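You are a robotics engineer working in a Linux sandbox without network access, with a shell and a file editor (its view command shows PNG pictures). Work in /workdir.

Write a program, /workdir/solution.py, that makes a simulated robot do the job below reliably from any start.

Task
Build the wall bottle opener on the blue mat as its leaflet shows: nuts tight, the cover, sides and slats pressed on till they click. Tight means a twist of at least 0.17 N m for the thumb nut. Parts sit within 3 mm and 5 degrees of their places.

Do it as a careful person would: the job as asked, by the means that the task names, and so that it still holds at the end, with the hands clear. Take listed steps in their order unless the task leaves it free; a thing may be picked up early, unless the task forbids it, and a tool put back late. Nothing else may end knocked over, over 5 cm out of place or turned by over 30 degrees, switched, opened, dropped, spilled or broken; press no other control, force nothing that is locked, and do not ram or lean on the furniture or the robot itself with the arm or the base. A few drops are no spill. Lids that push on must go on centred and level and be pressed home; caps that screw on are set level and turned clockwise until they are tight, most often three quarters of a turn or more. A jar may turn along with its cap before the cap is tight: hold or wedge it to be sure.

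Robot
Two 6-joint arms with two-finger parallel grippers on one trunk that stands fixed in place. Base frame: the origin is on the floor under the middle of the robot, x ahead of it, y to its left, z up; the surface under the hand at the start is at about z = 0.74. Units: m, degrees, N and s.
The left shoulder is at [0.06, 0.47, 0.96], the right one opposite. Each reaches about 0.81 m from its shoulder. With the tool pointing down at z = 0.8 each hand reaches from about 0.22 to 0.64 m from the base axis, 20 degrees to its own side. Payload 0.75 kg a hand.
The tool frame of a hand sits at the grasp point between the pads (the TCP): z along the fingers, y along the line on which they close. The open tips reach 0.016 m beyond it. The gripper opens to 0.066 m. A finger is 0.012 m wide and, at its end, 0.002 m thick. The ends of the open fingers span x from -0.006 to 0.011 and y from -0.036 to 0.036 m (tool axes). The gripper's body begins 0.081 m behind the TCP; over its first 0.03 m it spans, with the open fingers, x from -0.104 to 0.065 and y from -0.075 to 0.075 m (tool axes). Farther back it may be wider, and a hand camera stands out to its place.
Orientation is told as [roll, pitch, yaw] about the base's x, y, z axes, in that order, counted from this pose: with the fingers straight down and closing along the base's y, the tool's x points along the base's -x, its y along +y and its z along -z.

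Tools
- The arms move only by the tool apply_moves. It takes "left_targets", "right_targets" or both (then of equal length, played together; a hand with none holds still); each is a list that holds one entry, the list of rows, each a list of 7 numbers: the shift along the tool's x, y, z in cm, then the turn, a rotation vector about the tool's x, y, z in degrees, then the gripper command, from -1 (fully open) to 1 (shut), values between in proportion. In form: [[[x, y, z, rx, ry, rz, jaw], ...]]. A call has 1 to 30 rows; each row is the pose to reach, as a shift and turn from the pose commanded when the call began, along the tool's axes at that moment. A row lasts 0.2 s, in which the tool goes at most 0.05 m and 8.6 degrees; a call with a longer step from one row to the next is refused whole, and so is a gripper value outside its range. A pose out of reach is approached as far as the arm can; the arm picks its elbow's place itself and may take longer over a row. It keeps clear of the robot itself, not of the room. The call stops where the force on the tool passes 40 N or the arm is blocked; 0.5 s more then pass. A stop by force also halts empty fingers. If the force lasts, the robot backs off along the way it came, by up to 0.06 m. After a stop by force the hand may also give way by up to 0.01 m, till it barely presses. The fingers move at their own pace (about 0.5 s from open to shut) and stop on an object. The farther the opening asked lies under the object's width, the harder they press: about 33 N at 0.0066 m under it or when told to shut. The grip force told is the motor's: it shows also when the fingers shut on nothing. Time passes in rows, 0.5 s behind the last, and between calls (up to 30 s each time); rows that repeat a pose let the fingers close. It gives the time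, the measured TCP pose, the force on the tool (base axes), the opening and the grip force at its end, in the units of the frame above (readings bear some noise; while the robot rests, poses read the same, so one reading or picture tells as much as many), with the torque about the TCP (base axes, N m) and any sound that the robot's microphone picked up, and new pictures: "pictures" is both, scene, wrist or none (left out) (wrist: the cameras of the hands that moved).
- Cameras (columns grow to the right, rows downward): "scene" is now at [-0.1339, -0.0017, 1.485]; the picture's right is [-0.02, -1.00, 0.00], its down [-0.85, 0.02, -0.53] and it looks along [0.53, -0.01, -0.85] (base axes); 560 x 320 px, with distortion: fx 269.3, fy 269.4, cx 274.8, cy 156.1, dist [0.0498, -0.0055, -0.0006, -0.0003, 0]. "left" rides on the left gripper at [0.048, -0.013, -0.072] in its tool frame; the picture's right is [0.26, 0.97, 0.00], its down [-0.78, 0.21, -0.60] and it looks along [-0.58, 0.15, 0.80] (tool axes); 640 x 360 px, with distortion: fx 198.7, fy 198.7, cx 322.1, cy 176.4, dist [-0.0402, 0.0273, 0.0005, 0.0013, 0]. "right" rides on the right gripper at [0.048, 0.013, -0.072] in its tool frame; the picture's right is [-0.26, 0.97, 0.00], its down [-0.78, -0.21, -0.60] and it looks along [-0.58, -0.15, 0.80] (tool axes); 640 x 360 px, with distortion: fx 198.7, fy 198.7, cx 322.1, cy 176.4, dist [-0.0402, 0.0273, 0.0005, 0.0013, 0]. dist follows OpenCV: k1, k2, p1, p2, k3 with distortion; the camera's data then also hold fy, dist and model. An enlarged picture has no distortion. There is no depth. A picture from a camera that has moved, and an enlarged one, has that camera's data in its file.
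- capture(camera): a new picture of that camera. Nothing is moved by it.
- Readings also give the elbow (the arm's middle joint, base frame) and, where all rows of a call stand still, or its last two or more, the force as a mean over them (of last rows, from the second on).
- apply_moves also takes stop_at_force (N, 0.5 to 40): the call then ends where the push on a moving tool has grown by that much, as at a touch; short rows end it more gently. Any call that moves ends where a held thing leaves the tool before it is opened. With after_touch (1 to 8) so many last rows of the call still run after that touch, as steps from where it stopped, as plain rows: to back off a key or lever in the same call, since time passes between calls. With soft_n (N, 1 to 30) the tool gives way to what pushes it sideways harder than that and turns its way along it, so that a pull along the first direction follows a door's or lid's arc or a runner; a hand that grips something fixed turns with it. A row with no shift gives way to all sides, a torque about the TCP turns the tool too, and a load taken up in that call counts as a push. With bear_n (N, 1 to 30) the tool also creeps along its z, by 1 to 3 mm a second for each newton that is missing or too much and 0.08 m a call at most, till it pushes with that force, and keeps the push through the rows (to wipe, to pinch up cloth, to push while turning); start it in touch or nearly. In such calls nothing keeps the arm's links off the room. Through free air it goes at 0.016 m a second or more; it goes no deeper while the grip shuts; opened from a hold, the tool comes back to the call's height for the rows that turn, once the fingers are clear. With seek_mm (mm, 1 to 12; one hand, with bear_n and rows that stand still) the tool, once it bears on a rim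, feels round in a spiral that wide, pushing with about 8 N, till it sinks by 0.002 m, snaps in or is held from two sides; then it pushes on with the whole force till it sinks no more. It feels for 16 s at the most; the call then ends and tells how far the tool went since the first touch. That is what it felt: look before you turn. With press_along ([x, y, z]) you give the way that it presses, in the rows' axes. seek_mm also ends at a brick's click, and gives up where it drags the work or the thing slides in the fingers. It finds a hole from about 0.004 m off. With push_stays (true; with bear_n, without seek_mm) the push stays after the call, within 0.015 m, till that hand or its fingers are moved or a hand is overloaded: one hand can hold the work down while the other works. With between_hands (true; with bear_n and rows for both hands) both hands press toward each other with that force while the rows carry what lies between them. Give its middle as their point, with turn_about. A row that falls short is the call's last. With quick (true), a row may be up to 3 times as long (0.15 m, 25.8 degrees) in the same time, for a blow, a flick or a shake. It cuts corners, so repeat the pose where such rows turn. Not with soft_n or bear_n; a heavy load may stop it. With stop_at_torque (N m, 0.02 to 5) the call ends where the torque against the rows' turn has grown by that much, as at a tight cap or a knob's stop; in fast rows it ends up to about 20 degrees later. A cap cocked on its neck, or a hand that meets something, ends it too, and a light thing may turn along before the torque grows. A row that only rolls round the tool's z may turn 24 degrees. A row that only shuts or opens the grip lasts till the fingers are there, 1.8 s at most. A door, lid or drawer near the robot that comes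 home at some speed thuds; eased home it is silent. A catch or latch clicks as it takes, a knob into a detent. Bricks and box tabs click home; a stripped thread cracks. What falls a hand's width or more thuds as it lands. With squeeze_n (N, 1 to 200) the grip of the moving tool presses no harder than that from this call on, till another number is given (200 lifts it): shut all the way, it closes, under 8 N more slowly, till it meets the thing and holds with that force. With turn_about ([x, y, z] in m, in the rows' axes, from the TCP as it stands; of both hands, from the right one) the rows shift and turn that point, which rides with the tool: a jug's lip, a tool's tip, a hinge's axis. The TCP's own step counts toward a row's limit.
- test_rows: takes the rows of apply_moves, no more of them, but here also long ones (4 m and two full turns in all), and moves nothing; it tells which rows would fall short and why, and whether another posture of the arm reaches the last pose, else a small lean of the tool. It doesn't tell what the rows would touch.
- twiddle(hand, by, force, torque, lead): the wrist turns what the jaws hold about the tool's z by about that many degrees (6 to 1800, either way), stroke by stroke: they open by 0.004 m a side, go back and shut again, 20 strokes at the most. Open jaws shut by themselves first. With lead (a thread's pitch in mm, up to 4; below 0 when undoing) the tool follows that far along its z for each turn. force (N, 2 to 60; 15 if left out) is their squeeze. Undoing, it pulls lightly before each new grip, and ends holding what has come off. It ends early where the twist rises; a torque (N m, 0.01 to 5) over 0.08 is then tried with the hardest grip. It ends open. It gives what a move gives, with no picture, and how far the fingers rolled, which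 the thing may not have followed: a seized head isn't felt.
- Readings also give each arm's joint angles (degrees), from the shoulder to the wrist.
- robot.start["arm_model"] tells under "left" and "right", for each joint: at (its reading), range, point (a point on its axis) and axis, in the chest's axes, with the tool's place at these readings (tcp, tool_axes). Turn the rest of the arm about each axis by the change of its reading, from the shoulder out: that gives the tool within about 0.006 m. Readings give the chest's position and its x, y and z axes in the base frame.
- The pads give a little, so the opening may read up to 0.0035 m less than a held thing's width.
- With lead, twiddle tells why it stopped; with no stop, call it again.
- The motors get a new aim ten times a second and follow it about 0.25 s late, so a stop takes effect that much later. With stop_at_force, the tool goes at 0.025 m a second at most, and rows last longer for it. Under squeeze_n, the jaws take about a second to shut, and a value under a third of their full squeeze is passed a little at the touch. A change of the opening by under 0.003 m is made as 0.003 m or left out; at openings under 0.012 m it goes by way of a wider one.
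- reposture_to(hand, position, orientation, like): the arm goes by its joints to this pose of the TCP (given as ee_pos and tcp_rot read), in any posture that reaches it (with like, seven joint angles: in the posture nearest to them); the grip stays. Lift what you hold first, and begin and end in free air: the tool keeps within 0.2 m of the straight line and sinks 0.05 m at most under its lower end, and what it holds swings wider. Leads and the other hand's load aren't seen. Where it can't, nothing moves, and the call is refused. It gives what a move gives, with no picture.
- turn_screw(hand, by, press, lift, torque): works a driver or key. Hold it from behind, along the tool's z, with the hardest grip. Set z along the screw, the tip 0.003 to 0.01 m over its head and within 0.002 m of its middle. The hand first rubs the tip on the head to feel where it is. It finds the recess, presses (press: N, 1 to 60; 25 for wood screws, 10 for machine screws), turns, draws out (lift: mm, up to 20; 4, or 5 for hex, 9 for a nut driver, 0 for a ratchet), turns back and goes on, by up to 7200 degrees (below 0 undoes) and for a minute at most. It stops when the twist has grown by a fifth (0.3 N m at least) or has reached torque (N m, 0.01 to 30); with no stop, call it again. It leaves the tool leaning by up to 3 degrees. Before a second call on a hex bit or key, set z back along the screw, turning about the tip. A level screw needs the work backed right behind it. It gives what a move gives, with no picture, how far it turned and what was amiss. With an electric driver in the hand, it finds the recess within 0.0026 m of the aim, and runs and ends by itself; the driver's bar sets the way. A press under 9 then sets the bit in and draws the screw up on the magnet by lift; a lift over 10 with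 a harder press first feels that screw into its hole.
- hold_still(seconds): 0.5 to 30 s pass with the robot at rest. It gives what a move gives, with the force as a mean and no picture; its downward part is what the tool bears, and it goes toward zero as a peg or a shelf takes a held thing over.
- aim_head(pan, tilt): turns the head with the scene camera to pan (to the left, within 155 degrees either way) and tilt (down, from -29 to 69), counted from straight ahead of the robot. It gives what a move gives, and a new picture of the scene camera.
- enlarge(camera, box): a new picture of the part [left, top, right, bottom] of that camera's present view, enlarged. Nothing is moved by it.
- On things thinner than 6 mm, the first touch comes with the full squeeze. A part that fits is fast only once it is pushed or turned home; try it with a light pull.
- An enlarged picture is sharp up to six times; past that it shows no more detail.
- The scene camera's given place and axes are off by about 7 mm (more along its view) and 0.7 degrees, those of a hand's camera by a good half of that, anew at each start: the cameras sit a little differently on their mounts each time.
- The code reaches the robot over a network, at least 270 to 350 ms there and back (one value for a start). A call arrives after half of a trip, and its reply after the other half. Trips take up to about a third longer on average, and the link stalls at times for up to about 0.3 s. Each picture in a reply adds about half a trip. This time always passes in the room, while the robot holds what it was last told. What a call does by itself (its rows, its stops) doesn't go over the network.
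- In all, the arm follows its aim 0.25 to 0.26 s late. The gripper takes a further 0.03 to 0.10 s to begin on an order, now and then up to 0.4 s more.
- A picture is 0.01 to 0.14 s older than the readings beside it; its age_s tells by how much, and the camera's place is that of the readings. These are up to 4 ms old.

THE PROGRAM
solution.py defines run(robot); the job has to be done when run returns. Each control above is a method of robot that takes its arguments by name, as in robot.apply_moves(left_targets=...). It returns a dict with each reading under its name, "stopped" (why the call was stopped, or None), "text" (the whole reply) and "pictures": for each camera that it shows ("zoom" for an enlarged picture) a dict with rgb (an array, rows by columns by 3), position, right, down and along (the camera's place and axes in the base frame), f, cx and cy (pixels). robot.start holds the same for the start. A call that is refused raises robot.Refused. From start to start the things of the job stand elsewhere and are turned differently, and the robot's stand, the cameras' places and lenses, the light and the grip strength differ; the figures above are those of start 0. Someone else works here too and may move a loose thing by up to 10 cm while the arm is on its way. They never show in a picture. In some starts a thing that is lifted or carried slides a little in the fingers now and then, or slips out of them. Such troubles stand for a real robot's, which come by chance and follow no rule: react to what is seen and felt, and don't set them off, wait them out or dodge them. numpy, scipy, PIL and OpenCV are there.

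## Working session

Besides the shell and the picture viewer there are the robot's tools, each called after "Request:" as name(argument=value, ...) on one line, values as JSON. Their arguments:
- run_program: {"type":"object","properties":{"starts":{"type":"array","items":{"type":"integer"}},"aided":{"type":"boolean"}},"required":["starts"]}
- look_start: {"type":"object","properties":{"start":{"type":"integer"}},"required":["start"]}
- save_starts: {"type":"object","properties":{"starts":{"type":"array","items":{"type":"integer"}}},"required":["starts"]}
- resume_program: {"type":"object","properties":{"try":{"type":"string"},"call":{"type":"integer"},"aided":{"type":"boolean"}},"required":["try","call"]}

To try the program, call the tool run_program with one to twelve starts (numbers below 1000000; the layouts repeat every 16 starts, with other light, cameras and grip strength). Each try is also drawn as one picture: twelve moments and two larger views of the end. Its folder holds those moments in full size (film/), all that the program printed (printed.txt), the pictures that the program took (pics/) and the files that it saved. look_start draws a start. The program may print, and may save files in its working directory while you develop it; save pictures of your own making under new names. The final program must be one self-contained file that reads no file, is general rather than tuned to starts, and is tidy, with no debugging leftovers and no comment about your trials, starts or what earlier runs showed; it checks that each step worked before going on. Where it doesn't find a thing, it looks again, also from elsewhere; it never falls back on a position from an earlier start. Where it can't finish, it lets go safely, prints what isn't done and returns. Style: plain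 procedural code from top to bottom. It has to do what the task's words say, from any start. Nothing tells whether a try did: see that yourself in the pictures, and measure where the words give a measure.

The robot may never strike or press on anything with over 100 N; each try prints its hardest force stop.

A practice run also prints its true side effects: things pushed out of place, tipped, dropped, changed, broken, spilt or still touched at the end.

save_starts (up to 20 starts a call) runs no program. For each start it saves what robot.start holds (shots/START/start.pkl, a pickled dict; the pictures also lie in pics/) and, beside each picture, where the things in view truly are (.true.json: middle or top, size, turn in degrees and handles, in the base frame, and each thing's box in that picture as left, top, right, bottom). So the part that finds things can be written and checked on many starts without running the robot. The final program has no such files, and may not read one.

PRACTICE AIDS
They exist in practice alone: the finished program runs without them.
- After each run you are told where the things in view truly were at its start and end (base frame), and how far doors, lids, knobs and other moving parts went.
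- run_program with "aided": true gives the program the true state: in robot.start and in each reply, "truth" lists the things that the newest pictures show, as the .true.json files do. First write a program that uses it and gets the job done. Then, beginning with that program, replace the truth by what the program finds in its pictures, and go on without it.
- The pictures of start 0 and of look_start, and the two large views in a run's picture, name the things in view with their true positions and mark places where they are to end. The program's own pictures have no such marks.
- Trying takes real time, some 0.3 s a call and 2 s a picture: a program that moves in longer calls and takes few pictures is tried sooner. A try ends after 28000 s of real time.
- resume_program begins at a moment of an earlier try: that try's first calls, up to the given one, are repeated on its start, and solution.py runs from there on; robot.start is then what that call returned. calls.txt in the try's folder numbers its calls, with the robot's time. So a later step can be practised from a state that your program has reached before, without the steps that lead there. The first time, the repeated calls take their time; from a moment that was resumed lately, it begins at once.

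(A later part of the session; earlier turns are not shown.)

View /workdir/v/a.png

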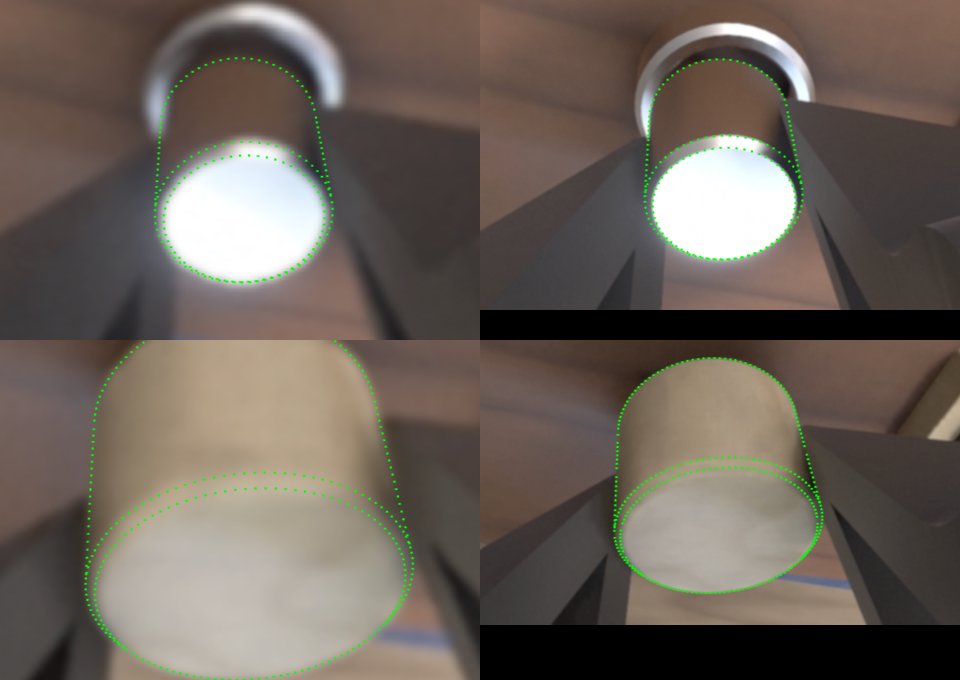

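```bash
cd /workdir && wc -l src/*.py && cat src/a_geometry.py
```

```text
   271 src/a_geometry.py
   180 src/b_vision.py
   256 src/c_find.py
   198 src/d_arms.py
   418 src/e_plan.py
   195 src/f_look.py
   532 src/g_skills.py
    85 src/h_run.py
  2135 total
"""Builds the wall bottle opener on the blue mat, in the order of its leaflet.

Things are found and measured by fitting the edges of their shapes to the pictures. Each picture of
a hand camera also teaches the program how that arm's true pose differs from its readings.
Lengths are in metres and angles in radians; only the shapes are given in millimetres.
"""
import contextlib
import itertools

import cv2
import numpy as np
from scipy.spatial import ConvexHull
from scipy.spatial.transform import Rotation

MM = 0.001
DEG = np.pi / 180
TABLE = 0.74
UP = np.array([0.0, 0.0, 1.0])
HANDS = ('left', 'right')


# ---------------------------------------------------------------- rigid motions

def pose(turn=np.eye(3), place=(0, 0, 0)):
    out = np.zeros(np.broadcast_shapes(np.shape(turn)[:-2], np.shape(place)[:-1]) + (4, 4))
    out[..., :3, :3], out[..., :3, 3], out[..., 3, 3] = turn, place, 1
    return out


def rotation(vector):
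    return Rotation.from_rotvec(vector).as_matrix()


def about(axis, angle):
    """Rotation matrices about the x, y or z axis (0, 1, 2), for one angle or an array of them."""
    i, j = (axis + 1) % 3, (axis + 2) % 3
    out = np.zeros(np.shape(angle) + (3, 3))
    out[..., axis, axis] = 1
    out[..., i, i] = out[..., j, j] = np.cos(angle)
    out[..., j, i], out[..., i, j] = np.sin(angle), -np.sin(angle)
    return out


def flat(x, y, z, yaw=0.0):
    return pose(about(2, yaw), (x, y, z))


def raised(frame, height):
    return flat(0, 0, height) @ frame


def invert(frame):
    back = np.swapaxes(frame[..., :3, :3], -1, -2)
    return pose(back, -(back @ frame[..., :3, 3:])[..., 0])


def carry(frame, points):
    return points @ frame[:3, :3].T + frame[:3, 3]


def twisted(frame, twist, pivot=None):
    """The frame shifted by twist[:3] and turned by twist[3:] about the pivot (its origin if none)."""
    pivot = frame[:3, 3] if pivot is None else pivot
    turn = rotation(twist[3:])
    return pose(turn @ frame[:3, :3], pivot + turn @ (frame[:3, 3] - pivot) + twist[:3])


def difference(start, end):
    """The twist that takes start to end."""
    turn = Rotation.from_matrix(end[:3, :3] @ start[:3, :3].T).as_rotvec()
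    return np.r_[end[:3, 3] - start[:3, 3], turn]


def size(vector):
    return float(np.linalg.norm(vector))


def yaw_of(frame):
    return np.arctan2(frame[1, 0], frame[0, 0])


def spread(shift=0.0, height=0.0, tilt=0.0, yaw=0.0):
    """Columns of twists, each as large as the doubt about a pose in that direction."""
    sizes = np.array([shift, shift, height, tilt, tilt, yaw])
    return np.diag(sizes)[:, sizes > 0]


# ---------------------------------------------------------------- shapes

def straight_edge(start, end, normals, gap):
    start, end = np.array(start, float), np.array(end, float)
    length = size(end - start)
    count = max(1, round(length / gap))
    along = (end - start) / length
    points = start + np.outer(0.7 + (np.arange(count) + 0.5) / count * (length - 1.4), along)
    return np.hstack([points, np.tile(np.r_[along, normals[0], normals[1]], (count, 1))])


def round_edge(x, y, radius, z, slopes, gap):
    """A circle between two faces, whose normals rise by these slopes (degrees) from straight outward."""
    angle = np.linspace(0, 2 * np.pi, max(14, round(8 * radius / gap)), endpoint=False)
    out = np.column_stack([np.cos(angle), np.sin(angle), 0 * angle])
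    normals = [out * np.cos(slope * DEG) + UP * np.sin(slope * DEG) for slope in slopes]
    return np.hstack([out * radius + (x, y, z), np.cross(UP, out), *normals])


def box_edges(low, high, top_only, gap):
    edges = []
    for i, a, b in np.ndindex(3, 2, 2):
        j, k = (i + 1) % 3, (i + 2) % 3
        start = low.copy()
        start[j], start[k] = (low, high)[a][j], (low, high)[b][k]
        end = start.copy()
        end[i] = high[i]
        if not top_only:
            edges.append(straight_edge(start, end, (np.eye(3)[j] * (2 * a - 1), np.eye(3)[k] * (2 * b - 1)), gap))
        elif i < 2 and start[2] == high[2]:
            edges.append(straight_edge(start, end, (UP, UP), gap))
    return edges


def make_shape(*pieces, gap=1.2):
    """Edge points and convex solids of a list of pieces.

    box: a solid with slightly rounded edges; block: one without; rim: only the top edges of a box; rod: an upright
    cylinder with chamfers at its foot and head; hole: a circle on a face that looks up or down;
    wire: one edge; hull: a solid round points.
    """
    edges, rods, corners = [np.zeros((0, 12))], [], []
    for kind, *numbers in pieces:
        numbers = np.array(numbers, float)
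        if kind in ('box', 'block', 'rim'):
            low, high = numbers[0::2], numbers[1::2]
            if kind != 'block':
                inset = 0.17 * (kind == 'box')
                edges += box_edges(low + inset, high - inset, kind == 'rim', gap)
            if kind != 'rim':
                corners.append(np.array([np.where(pick, high, low) for pick in np.ndindex(2, 2, 2)]))
        elif kind == 'rod':
            x, y, radius, low, high, foot, head = numbers
            circles = [(radius, low + foot, (0, -45 if foot else -90)), (radius, high - head, (0, 45 if head else 90))]
            circles += [(radius - head, high, (45, 90))] if head else []
            edges += [round_edge(x, y, *circle, gap) for circle in circles]
            rods.append(np.array([x, y, radius, low + foot, high - head]) * MM)
            ring = about(2, np.arange(12) * np.pi / 6) @ (radius, 0, 0)
            corners.append(np.vstack([ring + (x, y, low), ring + (x, y, high)]))
        elif kind == 'hole':
            edges.append(round_edge(*numbers[:4], [90 * numbers[4]] * 2, gap))
        elif kind == 'wire':
            edges.append(straight_edge(*numbers, (UP, -UP), gap))
        else:
            corners.append(numbers)
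    edges = np.vstack(edges)
    edges[:, :3] *= MM
    solids = [(np.unique(ConvexHull(c * MM).equations.round(7), axis=0), c.min(0) * MM, c.max(0) * MM) for c in corners]
    every = np.vstack(corners) * MM
    return {'edges': edges, 'gap': gap * MM, 'rods': rods, 'solids': solids, 'corners': every,
            'middle': (every.min(0) + every.max(0)) / 2, 'radius': size(np.ptp(every, axis=0)) / 2}


def both_faces(x, y, radius, top):
    return ('hole', x, y, radius, top, 1), ('hole', x, y, radius, 0, -1)


# The poses of panels in the tray's rack, seen from the mat's middle.
SLOTS = [flat(x, 0, 0.0065, np.pi / 2) for x in (-0.222, -0.172, -0.122)]
SHAPES = {
    'bench': make_shape(
        ('rim', -75, 75, -180, 180, 0, 2), ('box', -255, -95, -205, 215, 0, 4),
        ('block', -75, 75, -180, 180, -9, 2),
        ('block', -250, -100, 167, 177, 0, 12), ('block', -250, -100, 113, 123, 0, 12),
        ('block', -153, -143, -200, -80, 0, 12), ('block', -207, -197, -200, -80, 0, 12),
        ('block', -242, -106, -46, 46, 0, 18), gap=3),
    'board': make_shape(
        ('box', -165, 165, -56, 56, 0, 19.9), ('rim', 142.7, 151.6, -36.7, 36.7, 0, 19.8),
        ('rim', 77.5, 138.5, 36.7, 49.3, 0, 19.8), ('rim', 77.5, 138.5, -49.3, -36.7, 0, 19.8),
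        ('rod', 16, 0, 13.3, 20, 28, 0, 1), ('hole', 16, 0, 10.6, 28, 1),
        ('rod', -135, 0, 2.7, 20, 49, 0, 0), ('rod', -45, 0, 2.7, 20, 49, 0, 0), gap=2),
    'plinth': make_shape(('box', -64, 64, -26, 26, 0, 10), *both_faces(-45, 0, 3.5, 10), *both_faces(45, 0, 3.5, 10)),
    'opener': make_shape(
        ('box', -58, 58, -21, 21, 0, 5), *both_faces(-45, 0, 3.5, 5), *both_faces(45, 0, 3.5, 5),
        ('hull', (-23, -5, 5), (-23, 5, 5), *[(x, y, z) for x, w, h in ((-12, 16, 16), (9, 19, 21))
                                              for y, z in ((-w, 5), (-0.65 * w, h), (0.65 * w, h), (w, 5))]),
        ('rim', 20, 24, -12.5, 12.5, 5, 12), ('block', 20, 24, -12.5, 12.5, 5, 12)),
    'nut': make_shape(('rod', 0, 0, 11.8, 8, 21, 0, 0), ('rod', 0, 0, 7.6, 0, 8, 0, 0), *both_faces(0, 0, 3, 21)),
    'slug': make_shape(('rod', 0, 0, 10, 0, 20, 1, 1)),
    'cover': make_shape(('rod', 0, 0, 18, 0, 26, 0, 1), ('hole', 0, 0, 13.6, 0, -1)),
    'bottom': make_shape(('box', -36, 36, -4, 4, 0, 49)),
    'side': make_shape(('box', -48, 48, -6, 6, 9.3, 52), ('box', -30, 30, -6, 6, 0, 9.3),
                       ('rod', -29, 0, 3, 52, 61, 0, 1), ('rod', 29, 0, 3, 52, 61, 0, 1)),
    'slat': make_shape(('box', -17, 17, -54, 54, 0, 10), *both_faces(0, -43, 3.3, 10), *both_faces(0, 43, 3.3, 10)),
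}

# What else stands on the table, seen from the mat's middle: the next kit and the leaflet.
SURROUNDINGS = make_shape(
    ('block', -295, 600, -268, 900, -40, 0), ('block', -257, 85, 243, 700, -9, 4),
    ('block', -88, 28, 246, 520, 0, 26), ('block', -126, 66, 257, 335, 20, 127), ('block', -99, 41, 335, 470, 0, 80),
    ('hull', *[(x, y, z) for y in (257, 335) for x, z in ((-102, 125), (42, 125), (-57, 262), (-3, 262))]),
    ('block', -215, -185, 262, 480, 0, 88),
    ('hull', *[(x, y, z) for y in (-240, 240) for x, z in ((160, 0), (400, 0), (250, 270), (400, 270))]))

# One finger in the tool's frame, with y counted from its gripping face.
FINGER_WIRES = [((4.85, -0.1, 16), (-4.85, -0.1, 16)), ((-5, 0, 15), (-17.7, 3.5, -20)), ((5.15, 3.4, 15), (12.3, 18.4, -20)),
                ((-0.9, 2.1, -3), (4.6, 4.7, -30)), ((-1.6, 2, -3), (-11.2, 4.7, -30))]
FINGER_HULLS = [[(x, y, z) for x, z, inner, outer in ((5, 16, 0, 3), (-5, 16, 0, 3), (16.2, -38, 5.6, 26.3), (-24.4, -38, 5.6, 26.3))
                 for y in (inner, outer)],
                [(x, y, z) for y in (6, 31) for x, z in ((16, -39), (25, -51), (26.5, -58), (24, -66), (28, -85), (-28, -85), (-25, -39))]]


def finger_shape(opening):
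    """Both fingers in the tool's frame, at this opening."""
    pieces = []
    for side in (-1, 1):
        def at(*points):
            return [(x, side * (opening / 2 / MM + y), z) for x, y, z in points]
        pieces += [('wire', *at(*wire)) for wire in FINGER_WIRES]
        pieces += [('hull', *at(*hull)) for hull in FINGER_HULLS]
    return make_shape(*pieces)


def outline(shape, eye):
    """Points and directions of those edges of a shape that face the eye, all in the shape's frame."""
    edges = shape['edges']
    ray = eye - edges[:, :3]
    facing = ((ray * edges[:, 6:9]).sum(1) > 0) | ((ray * edges[:, 9:]).sum(1) > 0)
    parts, shown = [edges[:, :6]], [facing]
    for x, y, radius, low, high in shape['rods']:
        away = np.hypot(eye[0] - x, eye[1] - y)
        heights = np.linspace(low + MM, high - MM, max(2, round((high - low) / shape['gap'])))
        for side in (-1, 1):
            angle = np.arctan2(eye[1] - y, eye[0] - x) + side * np.arccos(min(1, radius / away))
            line = np.tile([x + radius * np.cos(angle), y + radius * np.sin(angle), 0, 0, 0, 1], (len(heights), 1))
            line[:, 2] = heights
            parts.append(line)
            shown.append(np.full(len(heights), away > 1.3 * radius))
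    index = np.nonzero(np.concatenate(shown))[0]
    edges = np.vstack(parts)[index]
    return edges[:, :3], edges[:, 3:], index


def hidden(points, eye, body):
    """Which points the body hides from the eye."""
    back = invert(body['pose'])
    eye = carry(back, eye)
    rays = carry(back, points) - eye
    out = np.zeros(len(points), bool)
    for planes, _, _ in body['shape']['solids']:
        rate = rays @ planes[:, :3].T + 1e-12
        share = -(planes[:, :3] @ eye + planes[:, 3] + 0.0008) / rate
        out |= np.where(rate < 0, share, 0).max(1) < np.minimum(np.where(rate > 0, share, 1).min(1), 1)
    return out


def distance(points, bodies, limit=0.07):
    """How far each point is from the nearest body, up to the limit; below zero inside one."""
    every = points.reshape(-1, 3)
    out = np.full(len(every), limit)
    for body in bodies:
        local = carry(invert(body['pose']), every)
        shape = body['shape']
        around = np.nonzero(((local - shape['middle']) ** 2).sum(1) < (shape['radius'] + limit) ** 2)[0]
        local = local[around]
        for planes, low, high in shape['solids']:
            outside = np.linalg.norm(np.maximum(np.maximum(low - local, local - high), 0), axis=1)
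            near = outside < out[around]
            depth = (local[near] @ planes[:, :3].T + planes[:, 3]).max(1)
            depth = np.where(depth > 0, np.maximum(depth, outside[near]), depth)
            out[around[near]] = np.minimum(out[around[near]], depth)
    return out.reshape(points.shape[:-1])
```

```bash
cd /workdir && cat src/f_look.py
```

```text
# ---------------------------------------------------------------- looking

GOOD_MATCH = 0.5


def enlarged(robot, camera, box):
    return picture_of(robot.enlarge(camera=camera, box=[int(round(side)) for side in box])['pictures']['zoom'])


def overview(job, area):
    """A sharp picture of the scene camera that shows these points."""
    robot = job['robot']
    wide = picture_of(robot.capture(camera='scene')['pictures']['scene'])
    limit = np.array(wide['image'].shape[1::-1])
    pixels = np.clip(project(wide, area)[0], 0, limit)
    tile = limit // 4
    low, high = np.minimum(pixels.min(0), limit - tile), np.maximum(pixels.max(0) - tile, 0)
    counts = np.ceil(np.maximum(high - low, 0) / (tile - 4)).astype(int) + 1
    starts = itertools.product(*[np.linspace(a, b, count).round() for a, b, count in zip(low, high, counts)])
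    picture = joined([enlarged(robot, 'scene', (*start, *(start + tile))) for start in starts])
    picture['pose'] = job['scene fix'] @ picture['pose']
    return picture


def hand_pictures(arm, points=None):
    """A picture of the hand's camera, and an enlarged one round the points, at their likely true poses."""
    robot, hand = arm['robot'], arm['hand']
    pictures = [picture_of(robot.capture(camera=hand)['pictures'][hand])]
    age_errors(arm)

    def correct(picture):
        arm['joints'] = joints_at(hand, picture['pose'] @ invert(arm['mount']))
        picture['pose'] = true_tool(arm, arm['joints'], arm['error']) @ arm['mount']
    correct(pictures[0])
    if points is not None:
        limit = np.array(pictures[0]['image'].shape[1::-1])
        pixels = project(pictures[0], points)[0]
        span = limit * np.clip(((np.ptp(pixels, axis=0) + 24) / limit).max(), 0.25, 0.55)
        start = np.clip((pixels.min(0) + pixels.max(0) - span) / 2, 0, limit - span)
        pictures.append(enlarged(robot, hand, (*start, *(start + span))))
        correct(pictures[1])
    return pictures


def fingers_of(arm):
    return {'kind': 'fingers', 'shape': finger_shape(arm['gap'] + 0.002 * (arm['held'] is not None)), 'pose': grip_pose(arm)}


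def measure_fingers(arm):
    """Finds where the fingers truly are before the hand's camera."""
    twists = spread(0.005, 0.005, 0.004, 0.004)
    for opening in (0.034, 0.014):
        set_opening(arm, opening)
        pictures = hand_pictures(arm, carry(grip_pose(arm), np.array([(-0.01, -0.03, 0.02), (0.015, 0.03, -0.025)])))
        for picture in pictures:
            picture['pose'] = arm['mount']
        fingers = dict(fingers_of(arm), pose=arm['fingers'])
        group = mover([fingers], twists, arm['mount'][:3, 3])
        rough_fit(pictures[0], [fingers], [], group)
        fine_fit(pictures[:1], [fingers], [], [group])
        fine_fit(pictures, [fingers], [], [group])
        arm['fingers'], twists = fingers['pose'], twists @ np.linalg.cholesky(group['doubt']) * 2
    set_opening(arm, FULL_OPENING)


def grip_doubt(arm, scale):
    """How a part can sit askew between the fingers: mostly along their faces."""
    axes = grip_pose(arm)[:3, :3]
    sizes = np.array([scale, 0.3 * MM, scale, 0.7 * DEG, scale / MM * 1.5 * DEG, 0.7 * DEG])
    return np.kron(np.eye(2), axes) * sizes


def sits_well(body):
    return body['seen'] < 25 or body['match'] > GOOD_MATCH


def fit_afresh(pictures, body, screens, starts, twists, pivot):
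    """Moves a body to the best of its fits from several starts, each a pose and a deduction from its match."""
    trials = []
    for frame, deduction in starts:
        trial = dict(body, pose=frame)
        group = mover([trial], twists, pivot)
        rough_fit(pictures[0], [trial], screens, group, False)
        fine_fit(pictures[:1], [trial], screens, [group])
        fine_fit(pictures, [trial], screens, [group], FINER)
        trials.append((trial['match'] - deduction, trial['pose']))
    body['pose'] = max(trials, key=lambda trial: trial[0])[1]


def fit_grip(pictures, arm, fingers, screens):
    """Finds the held part anew, however it has turned or slid between the fingers."""
    part, tip, closing = arm['held'], carry(fingers['pose'], TIP), fingers['pose'][:3, 1]
    sideways = np.cross(closing, UP)
    twists = [np.r_[0, 0, 0, closing * angle] for angle in range(-24, 25, 8)]
    twists += [np.r_[-UP * sink, closing * angle] for angle in (-10, 0, 10) for sink in (5, 10, 15)]
    twists += [np.r_[sideways * slide, 0, 0, 0] for slide in (-12, -6, 6, 12)]
    twists += [np.r_[0, 0, 0, sideways * angle] for angle in (-26, -13, 13, 26) if part['kind'] in ROUND]
    starts = [(twisted(part['pose'], twist * np.repeat((MM, DEG), 3), tip), 0.003 * size(twist)) for twist in twists]
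    fit_afresh(pictures, part, screens, starts, grip_doubt(arm, 0.003), tip)


def fit_fallen(job, pictures, part, screens):
    """Finds a round part anew near its place, whichever way up it lies."""
    middle = middle_of(part)
    spot = (*middle[:2], resting_height(job, part['kind'], middle[None])[0])
    starts = [(flat(*spot, yaw * DEG) @ lying(part['kind'], tipped), 0.06)
              for tipped in (0, *TIPPED[part['kind']]) for yaw in (range(0, 360, 20) if tipped == 90 else [0])]
    fit_afresh(pictures, part, screens, [(part['pose'], 0), *starts], spread(0.005, 0.002, 2 * DEG, 8 * DEG), middle)


def fit_view(job, arm, pictures, fingers, still, target, leeway, first):
    """Fits the camera, the board, the loose things and the held part to the pictures of a hand's camera.

    A rough search comes first: for the camera by all that stands still, for the board apart from that, or for neither.
    """
    wide, held, screens = pictures[0], arm['held'], [fingers, job['surroundings']]
    carried, built, afresh = [] if held is None else [held], assembly(job), leeway > 1 and first == 'together'
    loose = [body for body in still if body.get('state') == 'loose']
    camera = tool_mover(arm, [*pictures, fingers, *carried], 0.2 * (leeway - 1))
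    stir = 0.003 * leeway if job['board']['stirred'] else 0.0008 * leeway ** 1.5
    groups = [camera, mover(built, spread(stir, 0.0002, 0.05 * DEG, 6 * stir))]
    if first == 'together':
        rough_fit(wide, still, screens + carried, camera)
    if first == 'apart':
        rough_fit(wide, [job['bench'], *loose], screens + carried + built, camera)
        rough_fit(wide, built, screens + carried + loose, groups[1])
    for body in loose:
        if body is target:
            others = screens + [other for other in still if other is not body]
            if afresh and body['kind'] in ROUND:
                fit_fallen(job, pictures, body, others)
            groups.append(mover([body], leeway * spread(0.003, 0.0005, body['askew'], 1.5 * DEG), middle_of(body)))
            rough_fit(wide, [body], others, groups[-1])
        else:
            groups.append(mover([body], spread(0.0015, 0.0004, 0, 0.7 * DEG)))
    if target is not None and target.get('state') == 'set':
        groups.append(mover([target], spread(0.0004, target['lift'] / 2 + 0.001, DEG, 0.3 * DEG), middle_of(target)))
        if target['lift']:
            rough_fit(wide, [target], screens + [other for other in still if other is not target], groups[-1])
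    for body in carried:
        if afresh:
            fit_grip(pictures, arm, fingers, screens)
        groups.append(mover([body], grip_doubt(arm, 0.002), carry(fingers['pose'], TIP)))
        rough_fit(wide, [body], screens, groups[-1])
    fine_fit(pictures[:1], still + carried, screens, groups)
    return fine_fit(pictures, still + carried, screens, groups, FINER)[0], camera


def look(job, arm, target=None, close=True):
    """Takes pictures with the hand's camera and brings all that is known up to them.

    What doesn't fit stays as it was. Returns the wide picture if the board, the held part and the
    target all fit; else None.
    """
    held = arm['held']
    if held is not None:
        held['pose'] = grip_pose(arm) @ held['grip']
    wanted = [body for body in (held, target) if body is not None]
    points = carry(wanted[0]['pose'], wanted[0]['shape']['corners']) if wanted and close else None
    if close and held is not None:
        points = np.vstack([points, points - UP * 0.02])
    pictures = hand_pictures(arm, points)
    wide, fingers = pictures[0], fingers_of(arm)
    if held is not None:
        held['pose'] = fingers['pose'] @ held['grip']
    still = [body for body in things(job, job['surroundings'])
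             if body['shape']['radius'] > 0.1 or in_frame(wide, *project(wide, middle_of(body)), -40)]
    members = [*pictures, fingers, *things(job), *wanted]
    for body in members:
        body.update(seen=0, match=0)
    before, fits = [dict(body) for body in members], []
    for leeway, first in ((1, 'together'), (1, 'neither'), (1, 'apart'), (3, 'together'), (3, 'apart')):
        match, camera = fit_view(job, arm, pictures, fingers, still, target, leeway, first)
        sound = match > GOOD_MATCH and (sits_well(job['board']) or match > 0.65 and job['board']['match'] > 0.3)
        good = sound and all(body['seen'] >= 25 and sits_well(body) for body in wanted)
        fits.append((good, sound, match - 0.01 * leeway, camera, [dict(body) for body in members]))
        for body, old in zip(members, before):
            body['pose'] = old['pose']
        enough = 0.72 if size((camera['twists'] @ camera['moved'])[3:]) < 1.5 * DEG else 0.82
        if good and sits_well(job['board']) and match > enough and all(body['match'] > 0.7 for body in wanted):
            break
    good, sound, match, camera, fitted = max(fits, key=lambda fit: fit[:3])
    for body, new in zip(members, fitted):
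        body.update(seen=new['seen'], match=new['match'])
    job['debug'] = (pictures, [body for body in things(job, job['surroundings'])], fitted, members, match, camera, len(fits), good)
    if not sound:
        return None
    learn_errors(arm, camera)
    for body, new in zip(members, fitted):
        if 'image' in body or body.get('state') != 'loose' and body is not held or sits_well(body):
            body['pose'] = new['pose']
    job['board']['stirred'] &= job['board']['seen'] < 25
    if held is not None and sits_well(held):
        held['grip'] = invert(fingers['pose']) @ held['pose']
    return wide if good else None
```

```bash
cd /workdir && cat src/g_skills.py
```

```text
# ---------------------------------------------------------------- getting about and keeping track

HOMES = {'left': pose(DOWN, (0.25, 0.42, 1.05)), 'right': pose(DOWN, (0.25, -0.42, 1.05))}
KINDS = ('side', 'side', 'bottom', 'plinth', 'opener', 'slat', 'slat', 'cover', 'nut', 'nut', 'slug')
# Views for a hand's camera: the fingertips' place from the mat's middle, turn and lean. These are the
# left hand's; the right hand's are their mirror images.
FIRST_VIEWS = [((-0.14, 0.1, 0.17), 0, 0), ((-0.12, 0.08, 0.1), -50, 25), ((-0.1, 0.05, 0.09), -100, 30)]
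MORE_VIEWS = [((-0.2, 0.05, 0.13), -90, 25), ((-0.03, 0.12, 0.12), 0, 30), ((-0.04, 0.16, 0.14), 40, 30), ((-0.2, 0.16, 0.15), 20, 0)]


def travel_to(job, arm, joints):
    path = plan_way(job, arm, joints)
    if path is None and joint_margin(joints_for(arm, raised(grip_pose(arm), 0.03))) > 0:
        move(arm, raised(grip_pose(arm), 0.03))
        path = plan_way(job, arm, joints)
    return path is not None and not follow(arm, path)['stopped']


def go_home(job, arm):
    home = joints_at(arm['hand'], HOMES[arm['hand']])
    return np.abs(arm['joints'] - home).max() < 4 * DEG or travel_to(job, arm, home)


def travel(job, arm, goal):
    """Takes the fingers to a pose in free air, after the other arm has made room."""
    return all(go_home(job, other) for other in job['arms'] if other is not arm) and travel_to(job, arm, joints_for(arm, goal))


def go_to_view(job, arm, view):
    """Takes the hand to a view, or as near to it as the arm reaches with ease."""
    (x, y, z), turn, lean = view
    side = 1 if arm['hand'] == 'left' else -1
    for back, aside in ((0, 0), (0.02, 0.04), (0.04, 0.08), (0.06, 0.12), (0.08, 0.16)):
        goal = hand_pose(carry(job['bench']['pose'], np.array([x - back, (y + aside) * side, z])), turn * side * DEG, lean * DEG)
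        if reach_costs(arm, goal) + room_costs(arm, goal[None], FULL_OPENING, things(job))[0] < 3:
            return travel(job, arm, goal)
    return False


def missing(job):
    kinds = list(KINDS)
    for part in job['parts']:
        kinds.remove(part['kind'])
    return kinds


def find_missing(job, picture, screens=(), fallen=False):
    """Looks for each part whose place isn't known; for one that may have fallen, also on its side."""
    for kind in missing(job):
        angles = (0, *TIPPED.get(kind, ())) if fallen else (0,)
        found = [search(job, picture, kind, [*things(job), *screens], angle) for angle in angles]
        part = max(filter(None, found), key=lambda body: body['merit'] + 0.08 * (body['pose'][2, 2] > 0.9), default=None)
        if part is not None:
            job['parts'].append(dict(part, state='loose', askew=(3 if fallen else 0.1) * DEG))


def look_for_parts(job, arm, fallen=False):
    picture = look(job, arm)
    if picture is not None:
        find_missing(job, picture, [fingers_of(arm)], fallen)


def look_round(job, views, fallen=False):
    """Looks for the missing parts with the hands' cameras."""
    for arm, view in itertools.product(job['arms'], views):
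        if missing(job) and go_to_view(job, arm, view):
            look_for_parts(job, arm, fallen)


def stands_there(job, picture, part):
    trial = dict(part)
    fine_fit([picture], [trial], things(job, part), [mover([trial], spread(0.002, 0.0005, 0, DEG))])
    return trial['seen'] <= 12 or merit_of(job, picture, trial, things(job, part)) > 0.3


def follow_board(job, picture):
    """Brings the board, with what is built on it, up to the picture; if it has left its place, it is looked for all round."""
    board, built = job['board'], assembly(job)

    def fit_from(frame):
        trial = [dict(body, pose=frame @ invert(board['pose']) @ body['pose']) for body in built]
        group = mover(trial, spread(0.006, 0, 0, 1.5 * DEG))
        rough_fit(picture, trial, [], group)
        return fine_fit([picture], trial, things(job, *built), [group])[0], trial
    fits = [fit_from(board['pose'])]
    if fits[0][0] < 0.6 and (found := search(job, picture, 'board', [], least=0.3)):
        found = refit(picture, found, BOARD_SHIFTS)['pose']
        turn = yaw_of(found) + np.pi * (found[:3, 0] @ board['pose'][:3, 0] < 0)
        fits.append(fit_from(flat(*found[:2, 3], board['pose'][2, 3], turn)))
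    match, fitted = max(fits, key=lambda fit: fit[0])
    for body, new in zip(built, fitted if match > 0.4 else built):
        body['pose'] = new['pose']
    board['stirred'] = True


def survey(job, lost=None):
    """Checks from above that all is where it was, and finds anew what isn't, first of all the lost part."""
    job['parts'] = [part for part in job['parts'] if part is not lost]
    for arm in job['arms']:
        go_home(job, arm)
    picture = overview(job, carry(job['bench']['pose'], grid(*AREA, 0.04).reshape(-1, 3)))
    follow_board(job, picture)
    job['parts'] = [part for part in job['parts'] if part['state'] != 'loose' or stands_there(job, picture, part)]
    find_missing(job, picture, fallen=True)
    look_round(job, FIRST_VIEWS + MORE_VIEWS, fallen=True)


def get_ready(job):
    """Finds the board and the parts, and lets each arm learn its errors. Returns whether the board was found."""
    for arm in job['arms']:
        reposture(arm, joints_at(arm['hand'], HOMES[arm['hand']]))
    for pan, tilt in ((3, 50), (-6, 56), (10, 44)):
        job['robot'].aim_head(pan=pan, tilt=tilt)
        picture = overview(job, np.array([(x, y, TABLE) for x in (0.23, 0.74) for y in (-0.34, 0.44)]))
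        given = picture['pose']
        if find_bench(job, picture):
            break
    else:
        return False
    job['scene fix'] = picture['pose'] @ invert(given)
    job['board'].update(stirred=False, start=job['board']['pose'])
    find_missing(job, picture)
    for arm, view in itertools.product(job['arms'], FIRST_VIEWS):
        if go_to_view(job, arm, view):
            if np.array_equal(arm['fingers'], np.eye(4)):
                measure_fingers(arm)
            look_for_parts(job, arm)
    look_round(job, MORE_VIEWS)
    return True


# ---------------------------------------------------------------- picking up and putting down

def squared(grip, kind):
    """The part's pose in the tool's frame once the fingers have squared it and drawn it to their middle."""
    axes = grip[:3, :3]
    faces = np.cross(axes[:, 2], np.cross((0, 1, 0), axes[:, 2])) if kind in ROUND else axes[:, np.abs(axes[1]).argmax()]
    turn = rotation(np.cross(faces * np.sign(faces[1]), (0, 1, 0)) * (abs(faces[1]) > np.cos(15 * DEG)))
    grip = pose(turn, TIP - turn @ TIP) @ grip
    return pose(place=(0, -carry(grip, UP * 0.0145)[1], 0)) @ grip


def holds(arm, width):
    return width - 0.0045 < arm['gap'] < width + 0.002


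def let_go(arm):
    """Opens the fingers and lifts them clear."""
    set_opening(arm, min(FULL_OPENING, arm['gap'] + 0.01))
    arm['held'] = None
    move(arm, backed(grip_pose(arm), HOVER))


def take_hold(job, plan):
    """Looks at a thing from close by, and shuts the fingers on it. Returns whether they hold it."""
    arm, body = plan['arm'], plan['part']
    arm['opening'], expected = plan['opening'], body['pose']
    if not travel(job, arm, backed(body['pose'] @ plan['grasp'], HOVER)):
        return False
    if look(job, arm, body, body is not job['board']) is None:
        job['sought in vain'].append((body['kind'], middle_of(body)))
        return False
    if size(difference(expected, body['pose'])[3:]) > 15 * DEG:
        plan['outdated'] = True
        return False
    goal = body['pose'] @ plan['grasp']
    for _ in range(3):
        move(arm, backed(goal, 0.012))
        move(arm, goal, 0.003)
        off = difference(goal, grip_pose(arm))
        if size(off[:2]) < 0.0025 and abs(off[2]) < 0.002:
            break
    if size(off[:3]) < 0.005:
        for opening in [*np.arange(plan['opening'], plan['width'] + 0.004, -0.012)[1:], 0]:
            set_opening(arm, opening)
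        if holds(arm, plan['width']) or 'any hold' in plan and arm['gap'] > 0.008:
            return True
        set_opening(arm, plan['opening'])
    move(arm, backed(goal, HOVER))
    return False


def pick_up(job, plan):
    arm, part = plan['arm'], plan['part']
    if not take_hold(job, plan):
        return False
    part.update(state='held', grip=squared(invert(grip_pose(arm)) @ part['pose'], part['kind']), width=arm['gap'] + 0.001)
    part['came from'] = plan['goal'] if 'any hold' in plan else part['pose']
    arm.update(held=part, clicked=False)
    move(arm, backed(grip_pose(arm), HOVER))
    return holds(arm, part['width'])


def carry_to(job, arm, goal):
    """Carries the held part to this pose. Returns whether it is still held, and seen well there."""
    part = arm['held']
    return (travel(job, arm, goal @ invert(part['grip'])) and holds(arm, part['width'])
            and any(look(job, arm) is not None for _ in range(2)))


def put_down(job, arm, rest):
    """Sets the held part down at a free place. Returns whether it is seen there afterwards."""
    part = arm['held']
    if not carry_to(job, arm, raised(rest, HOVER)):
        return False
    if clearance(arm, (rest @ invert(part['grip']))[None], part['width'], things(job))[1][0] < 0:
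        return False
    move(arm, raised(rest, 0.01) @ invert(part['grip']))
    move(arm, rest @ invert(part['grip']), 0.002)
    if (grip_pose(arm) @ part['grip'])[2, 3] > rest[2, 3] + 0.0015:
        bear(arm, rest @ invert(part['grip']), 2)
    if (grip_pose(arm) @ part['grip'])[2, 3] > rest[2, 3] + 0.005:
        job['blocked rests'].append(rest[:3, 3])
        move(arm, raised(grip_pose(arm), 0.02))
        return False
    part.update(state='loose', pose=rest, askew=0.5 * DEG)
    let_go(arm)
    return look(job, arm, part) is not None


def free_hand(job, arm):
    """Empties a hand: at a free place if it can, else just over what is under it. Returns whether the part's place is known."""
    part = arm['held']
    if holds(arm, part['width']):
        rest = best_rest(arm, part, [part['came from'], *rests(job, part)], things(job))
        if rest is not None and put_down(job, arm, rest):
            return True
    if arm['held'] is not None and holds(arm, part['width']):
        points = np.vstack([carry(part['grip'], part['shape']['corners']), *gripper_points(arm['hand'], arm['gap'])])
        way = flat(0, 0, 0) - np.arange(0, 0.2, 0.002)[:, None, None] * np.outer((0, 0, 1, 0), (0, 0, 0, 1))
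        room = distance(placed(way @ grip_pose(arm), points), things(job)).min(1)
        move(arm, way[np.argmax(room < 0.003)] @ grip_pose(arm))
    if arm['held'] is not None:
        part['state'] = 'loose'
        let_go(arm)
    return False


def slide_board(job, plan):
    """Drags the board by a handle, with a pull that grows while it lags. Returns whether it is then seen near its goal."""
    arm, board = plan['arm'], job['board']
    if not take_hold(job, plan):
        return False
    grasp = invert(board['pose']) @ grip_pose(arm)
    way = np.array(between(board['pose'], plan['goal'], 0.001, 0.2 * DEG)) @ grasp
    tips, pull, reached = placed(way, TIP[None])[:, 0, :2], np.zeros(2), 0
    for _ in range(14 + len(way) // 4):
        ahead = min(reached + 7, len(way) - 1)
        stopped = bear(arm, way[ahead], 3, 3, pull)['stopped']
        tip = carry(grip_pose(arm), TIP)[:2]
        pull, reached = pull + 280 * (tips[ahead] - tip), np.linalg.norm(tips - tip, axis=1).argmin()
        job['log']('pull', pull, reached, len(way), (tips[ahead] - tip) * 1e3)
        if stopped or size(tips[-1] - tip) < 0.0015 or size(pull) > 24 or not holds(arm, plan['width']):
            break
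    ease(arm)
    frame = grip_pose(arm) @ invert(grasp)
    frame = flat(*frame[:2, 3], board['pose'][2, 3], yaw_of(frame))
    for body in assembly(job)[::-1]:
        body['pose'] = frame @ invert(board['pose']) @ body['pose']
    board['stirred'] = True
    let_go(arm)
    return look(job, arm, board, False) is not None and size(difference(board['pose'], plan['goal'])[:2]) < 0.012


def ease(arm):
    """Takes the load off an arm that is in touch."""
    return follow(arm, np.linspace(arm['target'], arm['joints'], 4)[1:], free=False)


# ---------------------------------------------------------------- fitting the parts

# The height over its place at which a part meets its studs, ring, groove or pegs.
ENTRY = {'plinth': 0.029, 'opener': 0.019, 'nut': 0.014, 'slug': 0.008, 'cover': 0.008, 'bottom': 0.008, 'side': 0.0093, 'slat': 0.009}
CLICKING = ('cover', 'side', 'slat')
HALF_TONGUE = {'bottom': 0.036, 'side': 0.03}
# Where a fingertip can press on a part (mm).
TOPS = {'plinth': ((-25, 0, 10), (25, 0, 10)), 'opener': ((-34, 0, 5), (34, 0, 5)), 'slug': ((0, 0, 20),),
        'cover': ((0, 0, 26),), 'bottom': ((0, 0, 49),), 'side': ((0, 0, 52),), 'slat': ((0, 0, 10), (0, -30, 10), (0, 30, 10))}
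TOUCH = 4
# The height over its place at which a nut meets the thread, and the twist at which a stroke ends.
THREAD, TIGHTENING = 0.006, 0.22
CLEAR_OF_NUT = 0.022


def held_at(job, part, offset):
    """The fingers' pose at which the held part has this pose in the frame of its place."""
    return job['board']['pose'] @ part['place'] @ offset @ invert(part['grip'])


def held_offset(job, arm):
    return invert(job['board']['pose'] @ arm['held']['place']) @ grip_pose(arm) @ arm['held']['grip']


def outward(part):
    """Which way along its y a panel's place faces away from the board's middle."""
    return np.sign(part['place'][:2, 1] @ part['place'][:2, 3])


def stud_view(job, arm, over):
    """A pose for the held part near this one, at which the hand's camera sees much of the studs past it."""
    part, board = arm['held'], job['board']
    shifts = grid((-0.045, -0.045), (0.046, 0.046), 0.015).reshape(-1, 3)
    poses = board['pose'] @ pose(place=shifts) @ over
    grips = poses @ invert(part['grip'])
    costs = reach_costs(arm, grips) + room_costs(arm, grips, part['width'], things(job)) + CHANCE.uniform(0, 1, len(grips))
    fingers = fingers_of(arm)
    for number, (frame, grip) in enumerate(zip(poses, grips)):
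        screens = [dict(part, pose=frame), dict(fingers, pose=grip), *assembly(job)[1:]]
        points = carry(invert(board['pose']), edge_samples(dict(arm['camera'], pose=grip @ arm['mount']), [board], screens)['point'])
        costs[number] += size(shifts[number]) / 0.03 - min(((points[:, 2] > 0.021) & (points[:, 0] < 0)).sum(), 28) / 4
    return poses[costs.argmin()]


def approach(job, arm):
    """Brings the held part over its place, after a look from where it doesn't hide that place."""
    part, board = arm['held'], job['board']
    over = flat(0, 0.004 * outward(part), 0.05) if part['kind'] == 'side' else flat(0, 0, max(0.03, ENTRY[part['kind']] + 0.014))
    over = part['place'] @ over
    if not carry_to(job, arm, stud_view(job, arm, over) if part['kind'] in ('plinth', 'opener') else board['pose'] @ over):
        return False
    move(arm, board['pose'] @ over @ invert(part['grip']))
    return True


def feel_for(job, arm, spots, point=np.zeros(3), tilt=np.eye(3)):
    """Leads a point of the held part over these spots of its mouth, in light touch, till it sinks in."""
    part = arm['held']
    entry, trim = ENTRY[part['kind']], np.zeros(2)

    def with_point_at(spot, height):
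        return held_at(job, part, pose(tilt, np.r_[spot, height] + point - tilt @ point))
    move(arm, with_point_at(spots[0], entry + 0.007))
    if look(job, arm) is None:
        return False
    move(arm, with_point_at(spots[0], entry), 0.002)
    job['board']['stirred'] = True
    for spot in spots:
        for _ in range(3):
            bear(arm, with_point_at(spot + trim, entry), TOUCH, 3)
            place = carry(held_offset(job, arm), point) - point
            if place[2] < entry - 0.0025:
                return True
            miss = spot - place[:2]
            if size(miss) < 0.0008:
                break
            trim = np.clip(trim + np.clip(0.7 * miss, -0.0012, 0.0012), -0.004, 0.004)
    return False


def catch_thread(job, arm):
    """Turns the held nut back and then clockwise under a light push, as far as the arm has room, so that its thread takes."""
    turns = np.arange(-10, 11) * 6 * DEG
    grips = held_at(job, arm['held'], flat(0, 0, THREAD + 0.001, turns))
    barred = turns[reach_costs(arm, grips) + room_costs(arm, grips, STROKE_OPENING, things(job)) > 7]
    last, first = max(barred[barred < 0], default=-np.inf), min(barred[barred > 0], default=np.inf)
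    arc = grips[(turns > last) & (turns < min(first, max(last, turns[0]) + 64 * DEG))]
    for grip in [*arc[-1:], *arc[::-2], arc[0]]:
        bear(arm, grip, TOUCH, 4)


def lower_onto(job, arm):
    """Puts the held part over its studs, ring or pegs and lowers it. Returns whether it went in."""
    part = arm['held']
    turns = np.arange(12) * 1.15
    spots = np.vstack([(0, 0), np.linspace(0.0012, 0.003, 12)[:, None] * np.column_stack([np.cos(turns), np.sin(turns)])])
    if not feel_for(job, arm, spots):
        return False
    drop, height = DROP.get(part['kind'], 0), held_offset(job, arm)[2, 3]
    if part['kind'] == 'nut':
        bear(arm, held_at(job, part, flat(0, 0, THREAD + 0.001)), TOUCH)
    else:
        for level in np.append(np.arange(height, drop + 0.005, -0.006), min(height, drop + 0.003)):
            bear(arm, held_at(job, part, flat(0, 0, level)), 2.5)
    if part['kind'] in CLICKING:
        ease(arm)
    sunk = ENTRY['nut'] - 0.003 if part['kind'] == 'nut' else min(drop + 0.005, ENTRY[part['kind']] - 0.0015)
    return (look(job, arm) is not None or sits_well(part)) and held_offset(job, arm)[2, 3] < sunk


def hook_into(job, arm):
    """Puts one end of the held panel into its groove, draws it up to the groove's end and levels it.

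    Returns whether both ends went in.
    """
    part = arm['held']
    end = 1 if carry(invert(part['grip']), TIP)[0] > 0 else -1
    corners = np.outer((end, -end), (HALF_TONGUE[part['kind']], 0, 0))
    spots = np.array([(-3 * end, y * outward(part)) for y in (2, 0.8, 0, -0.8, -1.5, 0, 1.5, 2.5, 0, -2.5)]) * MM
    if not feel_for(job, arm, spots, corners[0], about(1, 4.5 * DEG * end)):
        return False
    for _ in range(3):
        if look(job, arm) is None:
            return False
        low, high = carry(held_offset(job, arm), corners) - corners
        if max(low[2], high[2]) < ENTRY[part['kind']] - 0.0015:
            bear(arm, held_at(job, part, flat(0, 0, max(low[2], 0.002))), TOUCH - 1)
            return True
        if low[2] > ENTRY[part['kind']] - 0.0015:
            return False
        job['board']['stirred'] = True
        slope = np.arcsin((high[2] - low[2]) / size(corners[0] * 2))
        for share in (1, 1, 0.6, 0.2, -0.3):
            tilt = about(1, share * slope * end)
            spot = np.array([0.0025 * end, 0, ENTRY[part['kind']] - 0.003])
            bear(arm, held_at(job, part, pose(tilt, spot + corners[0] - tilt @ corners[0])), TOUCH - 1, 3)
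    return False


def push_down(arm, goal, forces=(8, 13, 18, 23, 28, 32)):
    """Pushes down ever harder till something clicks, and eases off."""
    for force in forces:
        if arm['clicked'] or bear(arm, goal, force, 5)['stopped']:
            break
    ease(arm)


def press_on(job, part, top):
    """Presses a part home with the shut fingertips. Returns the arm that did; or None."""
    point = np.array(top) * MM + UP * 0.009
    plan = plan_touch(job, carry(part['pose'], point))
    if plan is None:
        return None
    arm, goal = plan
    touch = invert(part['pose']) @ goal
    if not travel(job, arm, raised(goal, HOVER)):
        return None
    look(job, arm)
    arm.update(opening=0, clicked=False)
    move(arm, raised(part['pose'] @ touch, 0.01))
    move(arm, part['pose'] @ touch, 0.002)
    push_down(arm, raised(part['pose'] @ touch, -0.005), *[] if part['kind'] in CLICKING else [(3, 7)])
    move(arm, raised(part['pose'] @ touch, HOVER))
    set_opening(arm, STROKE_OPENING)
    return arm


def screw_stroke(arm, grips):
    """Turns a nut through these poses of the fingers, and goes back open; over the nut if they have lost it.

    Returns whether it was held, and whether the twist ended the stroke.
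    """
    width, path = GRASPS['nut'][2] * MM, joints_for(arm, grips)
    if size(difference(grip_pose(arm), grips[0])[:2]) > 0.004:
        move(arm, raised(grip_pose(arm), max(0, grips[0][2, 3] + CLEAR_OF_NUT - grip_pose(arm)[2, 3])))
        move(arm, raised(grips[0], CLEAR_OF_NUT))
    move(arm, grips[0])
    set_opening(arm, 0)
    arm['target'] = arm['joints']
    stopped = holds(arm, width) and 'torque' in str(follow(arm, path[1:], free=False, stop_at_torque=TIGHTENING)['stopped'])
    held = holds(arm, width)
    set_opening(arm, STROKE_OPENING)
    if not held:
        move(arm, raised(grip_pose(arm), CLEAR_OF_NUT))
        path = joints_for(arm, raised(grips, CLEAR_OF_NUT))
    back = path[np.abs(path - arm['joints']).sum(1).argmin()::-2]
    follow(arm, np.vstack([back[1:], path[0]]), quick=True)
    return held, stopped and held


def screw_tight(job, nut):
    """Turns a nut down its stud, till the twist has ended two strokes or the fingers have long been sliding
    round it. Returns whether it got so far and the nut is seen down."""
    stroke = plan_stroke(job, nut)
    if stroke is None:
        return False
    arm, turns, lean = stroke
    arm['opening'] = STROKE_OPENING
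    if not travel(job, arm, raised(hand_pose(nut_centre(job, nut), turns[0], lean), HOVER)):
        return False
    height, down, stops, misses, turned_down = height_over_place(job, arm, nut, THREAD), False, 0, 0, 0
    for count in range(1, int(4500 * DEG / np.ptp(turns))):
        centre = nut_centre(job, nut) - UP * (0.0015 if down else 0)
        held, stopped = screw_stroke(arm, hand_pose(centre, turns, lean))
        if stopped or not held or count % 3 == 0:
            height = height_over_place(job, arm, nut, THREAD)
        down = height is not None and height < 0.0015
        stops, misses = stops + (stopped and down), misses + (not held or stopped and not down)
        turned_down += np.ptp(turns) * (held and down)
        tight = stops == 2 or turned_down > 1000 * DEG
        job['log']('stroke', count, held, stopped, height)
        if tight or misses == 4:
            break
    move(arm, raised(grip_pose(arm), HOVER))
    return tight and in_place(job, arm, nut)


def height_over_place(job, arm, part, lift=0.0):
    """Looks how far the highest end of a part that was let go stands over its place; None if it isn't seen there."""
    place = job['board']['pose'] @ part['place']
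    part.update(state='set', lift=lift, pose=raised(place, lift / 2))
    job['board']['stirred'] = True
    seen = look(job, arm, part) is not None
    place, corners = job['board']['pose'] @ part['place'], part['shape']['corners']
    off, part['pose'] = carry(part['pose'], corners) - carry(place, corners), place
    job['log']('over place', off.max(0) * 1e3, off.min(0) * 1e3)
    return off[:, 2].max() if seen else None


def in_place(job, arm, part, lift=0.0):
    """Looks, if need be from farther up too, whether a part sits at its place or up to the lift over it."""
    height = height_over_place(job, arm, part, lift + 0.002)
    if height is None and joint_margin(joints_for(arm, raised(grip_pose(arm), 0.025))) > 0:
        move(arm, raised(grip_pose(arm), 0.025))
        height = height_over_place(job, arm, part, lift + 0.002)
    return height is not None and height < 0.0023 + lift


def fit_part(job, arm):
    """Fits the held part. Returns whether it has clicked home or is seen at its place afterwards."""
    part = arm['held']
    kind = part['kind']
    for _ in range(3):
        if not approach(job, arm):
            return False
        if hook_into(job, arm) if kind in SLOTTED else lower_onto(job, arm):
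            break
        ease(arm)
        move(arm, raised(grip_pose(arm), 0.02))
    else:
        return False
    if kind == 'nut':
        catch_thread(job, arm)
    push_down(arm, raised(grip_pose(arm), -0.003), *[] if kind in CLICKING else [()])
    let_go(arm)
    if kind == 'nut':
        return in_place(job, arm, part, THREAD + 0.002)
    for top in TOPS[kind] * 2:
        seen = in_place(job, arm, part)
        if arm['clicked'] if kind in CLICKING else seen:
            return True
        arm = press_on(job, part, top) or arm
    return seen or in_place(job, arm, part)
```

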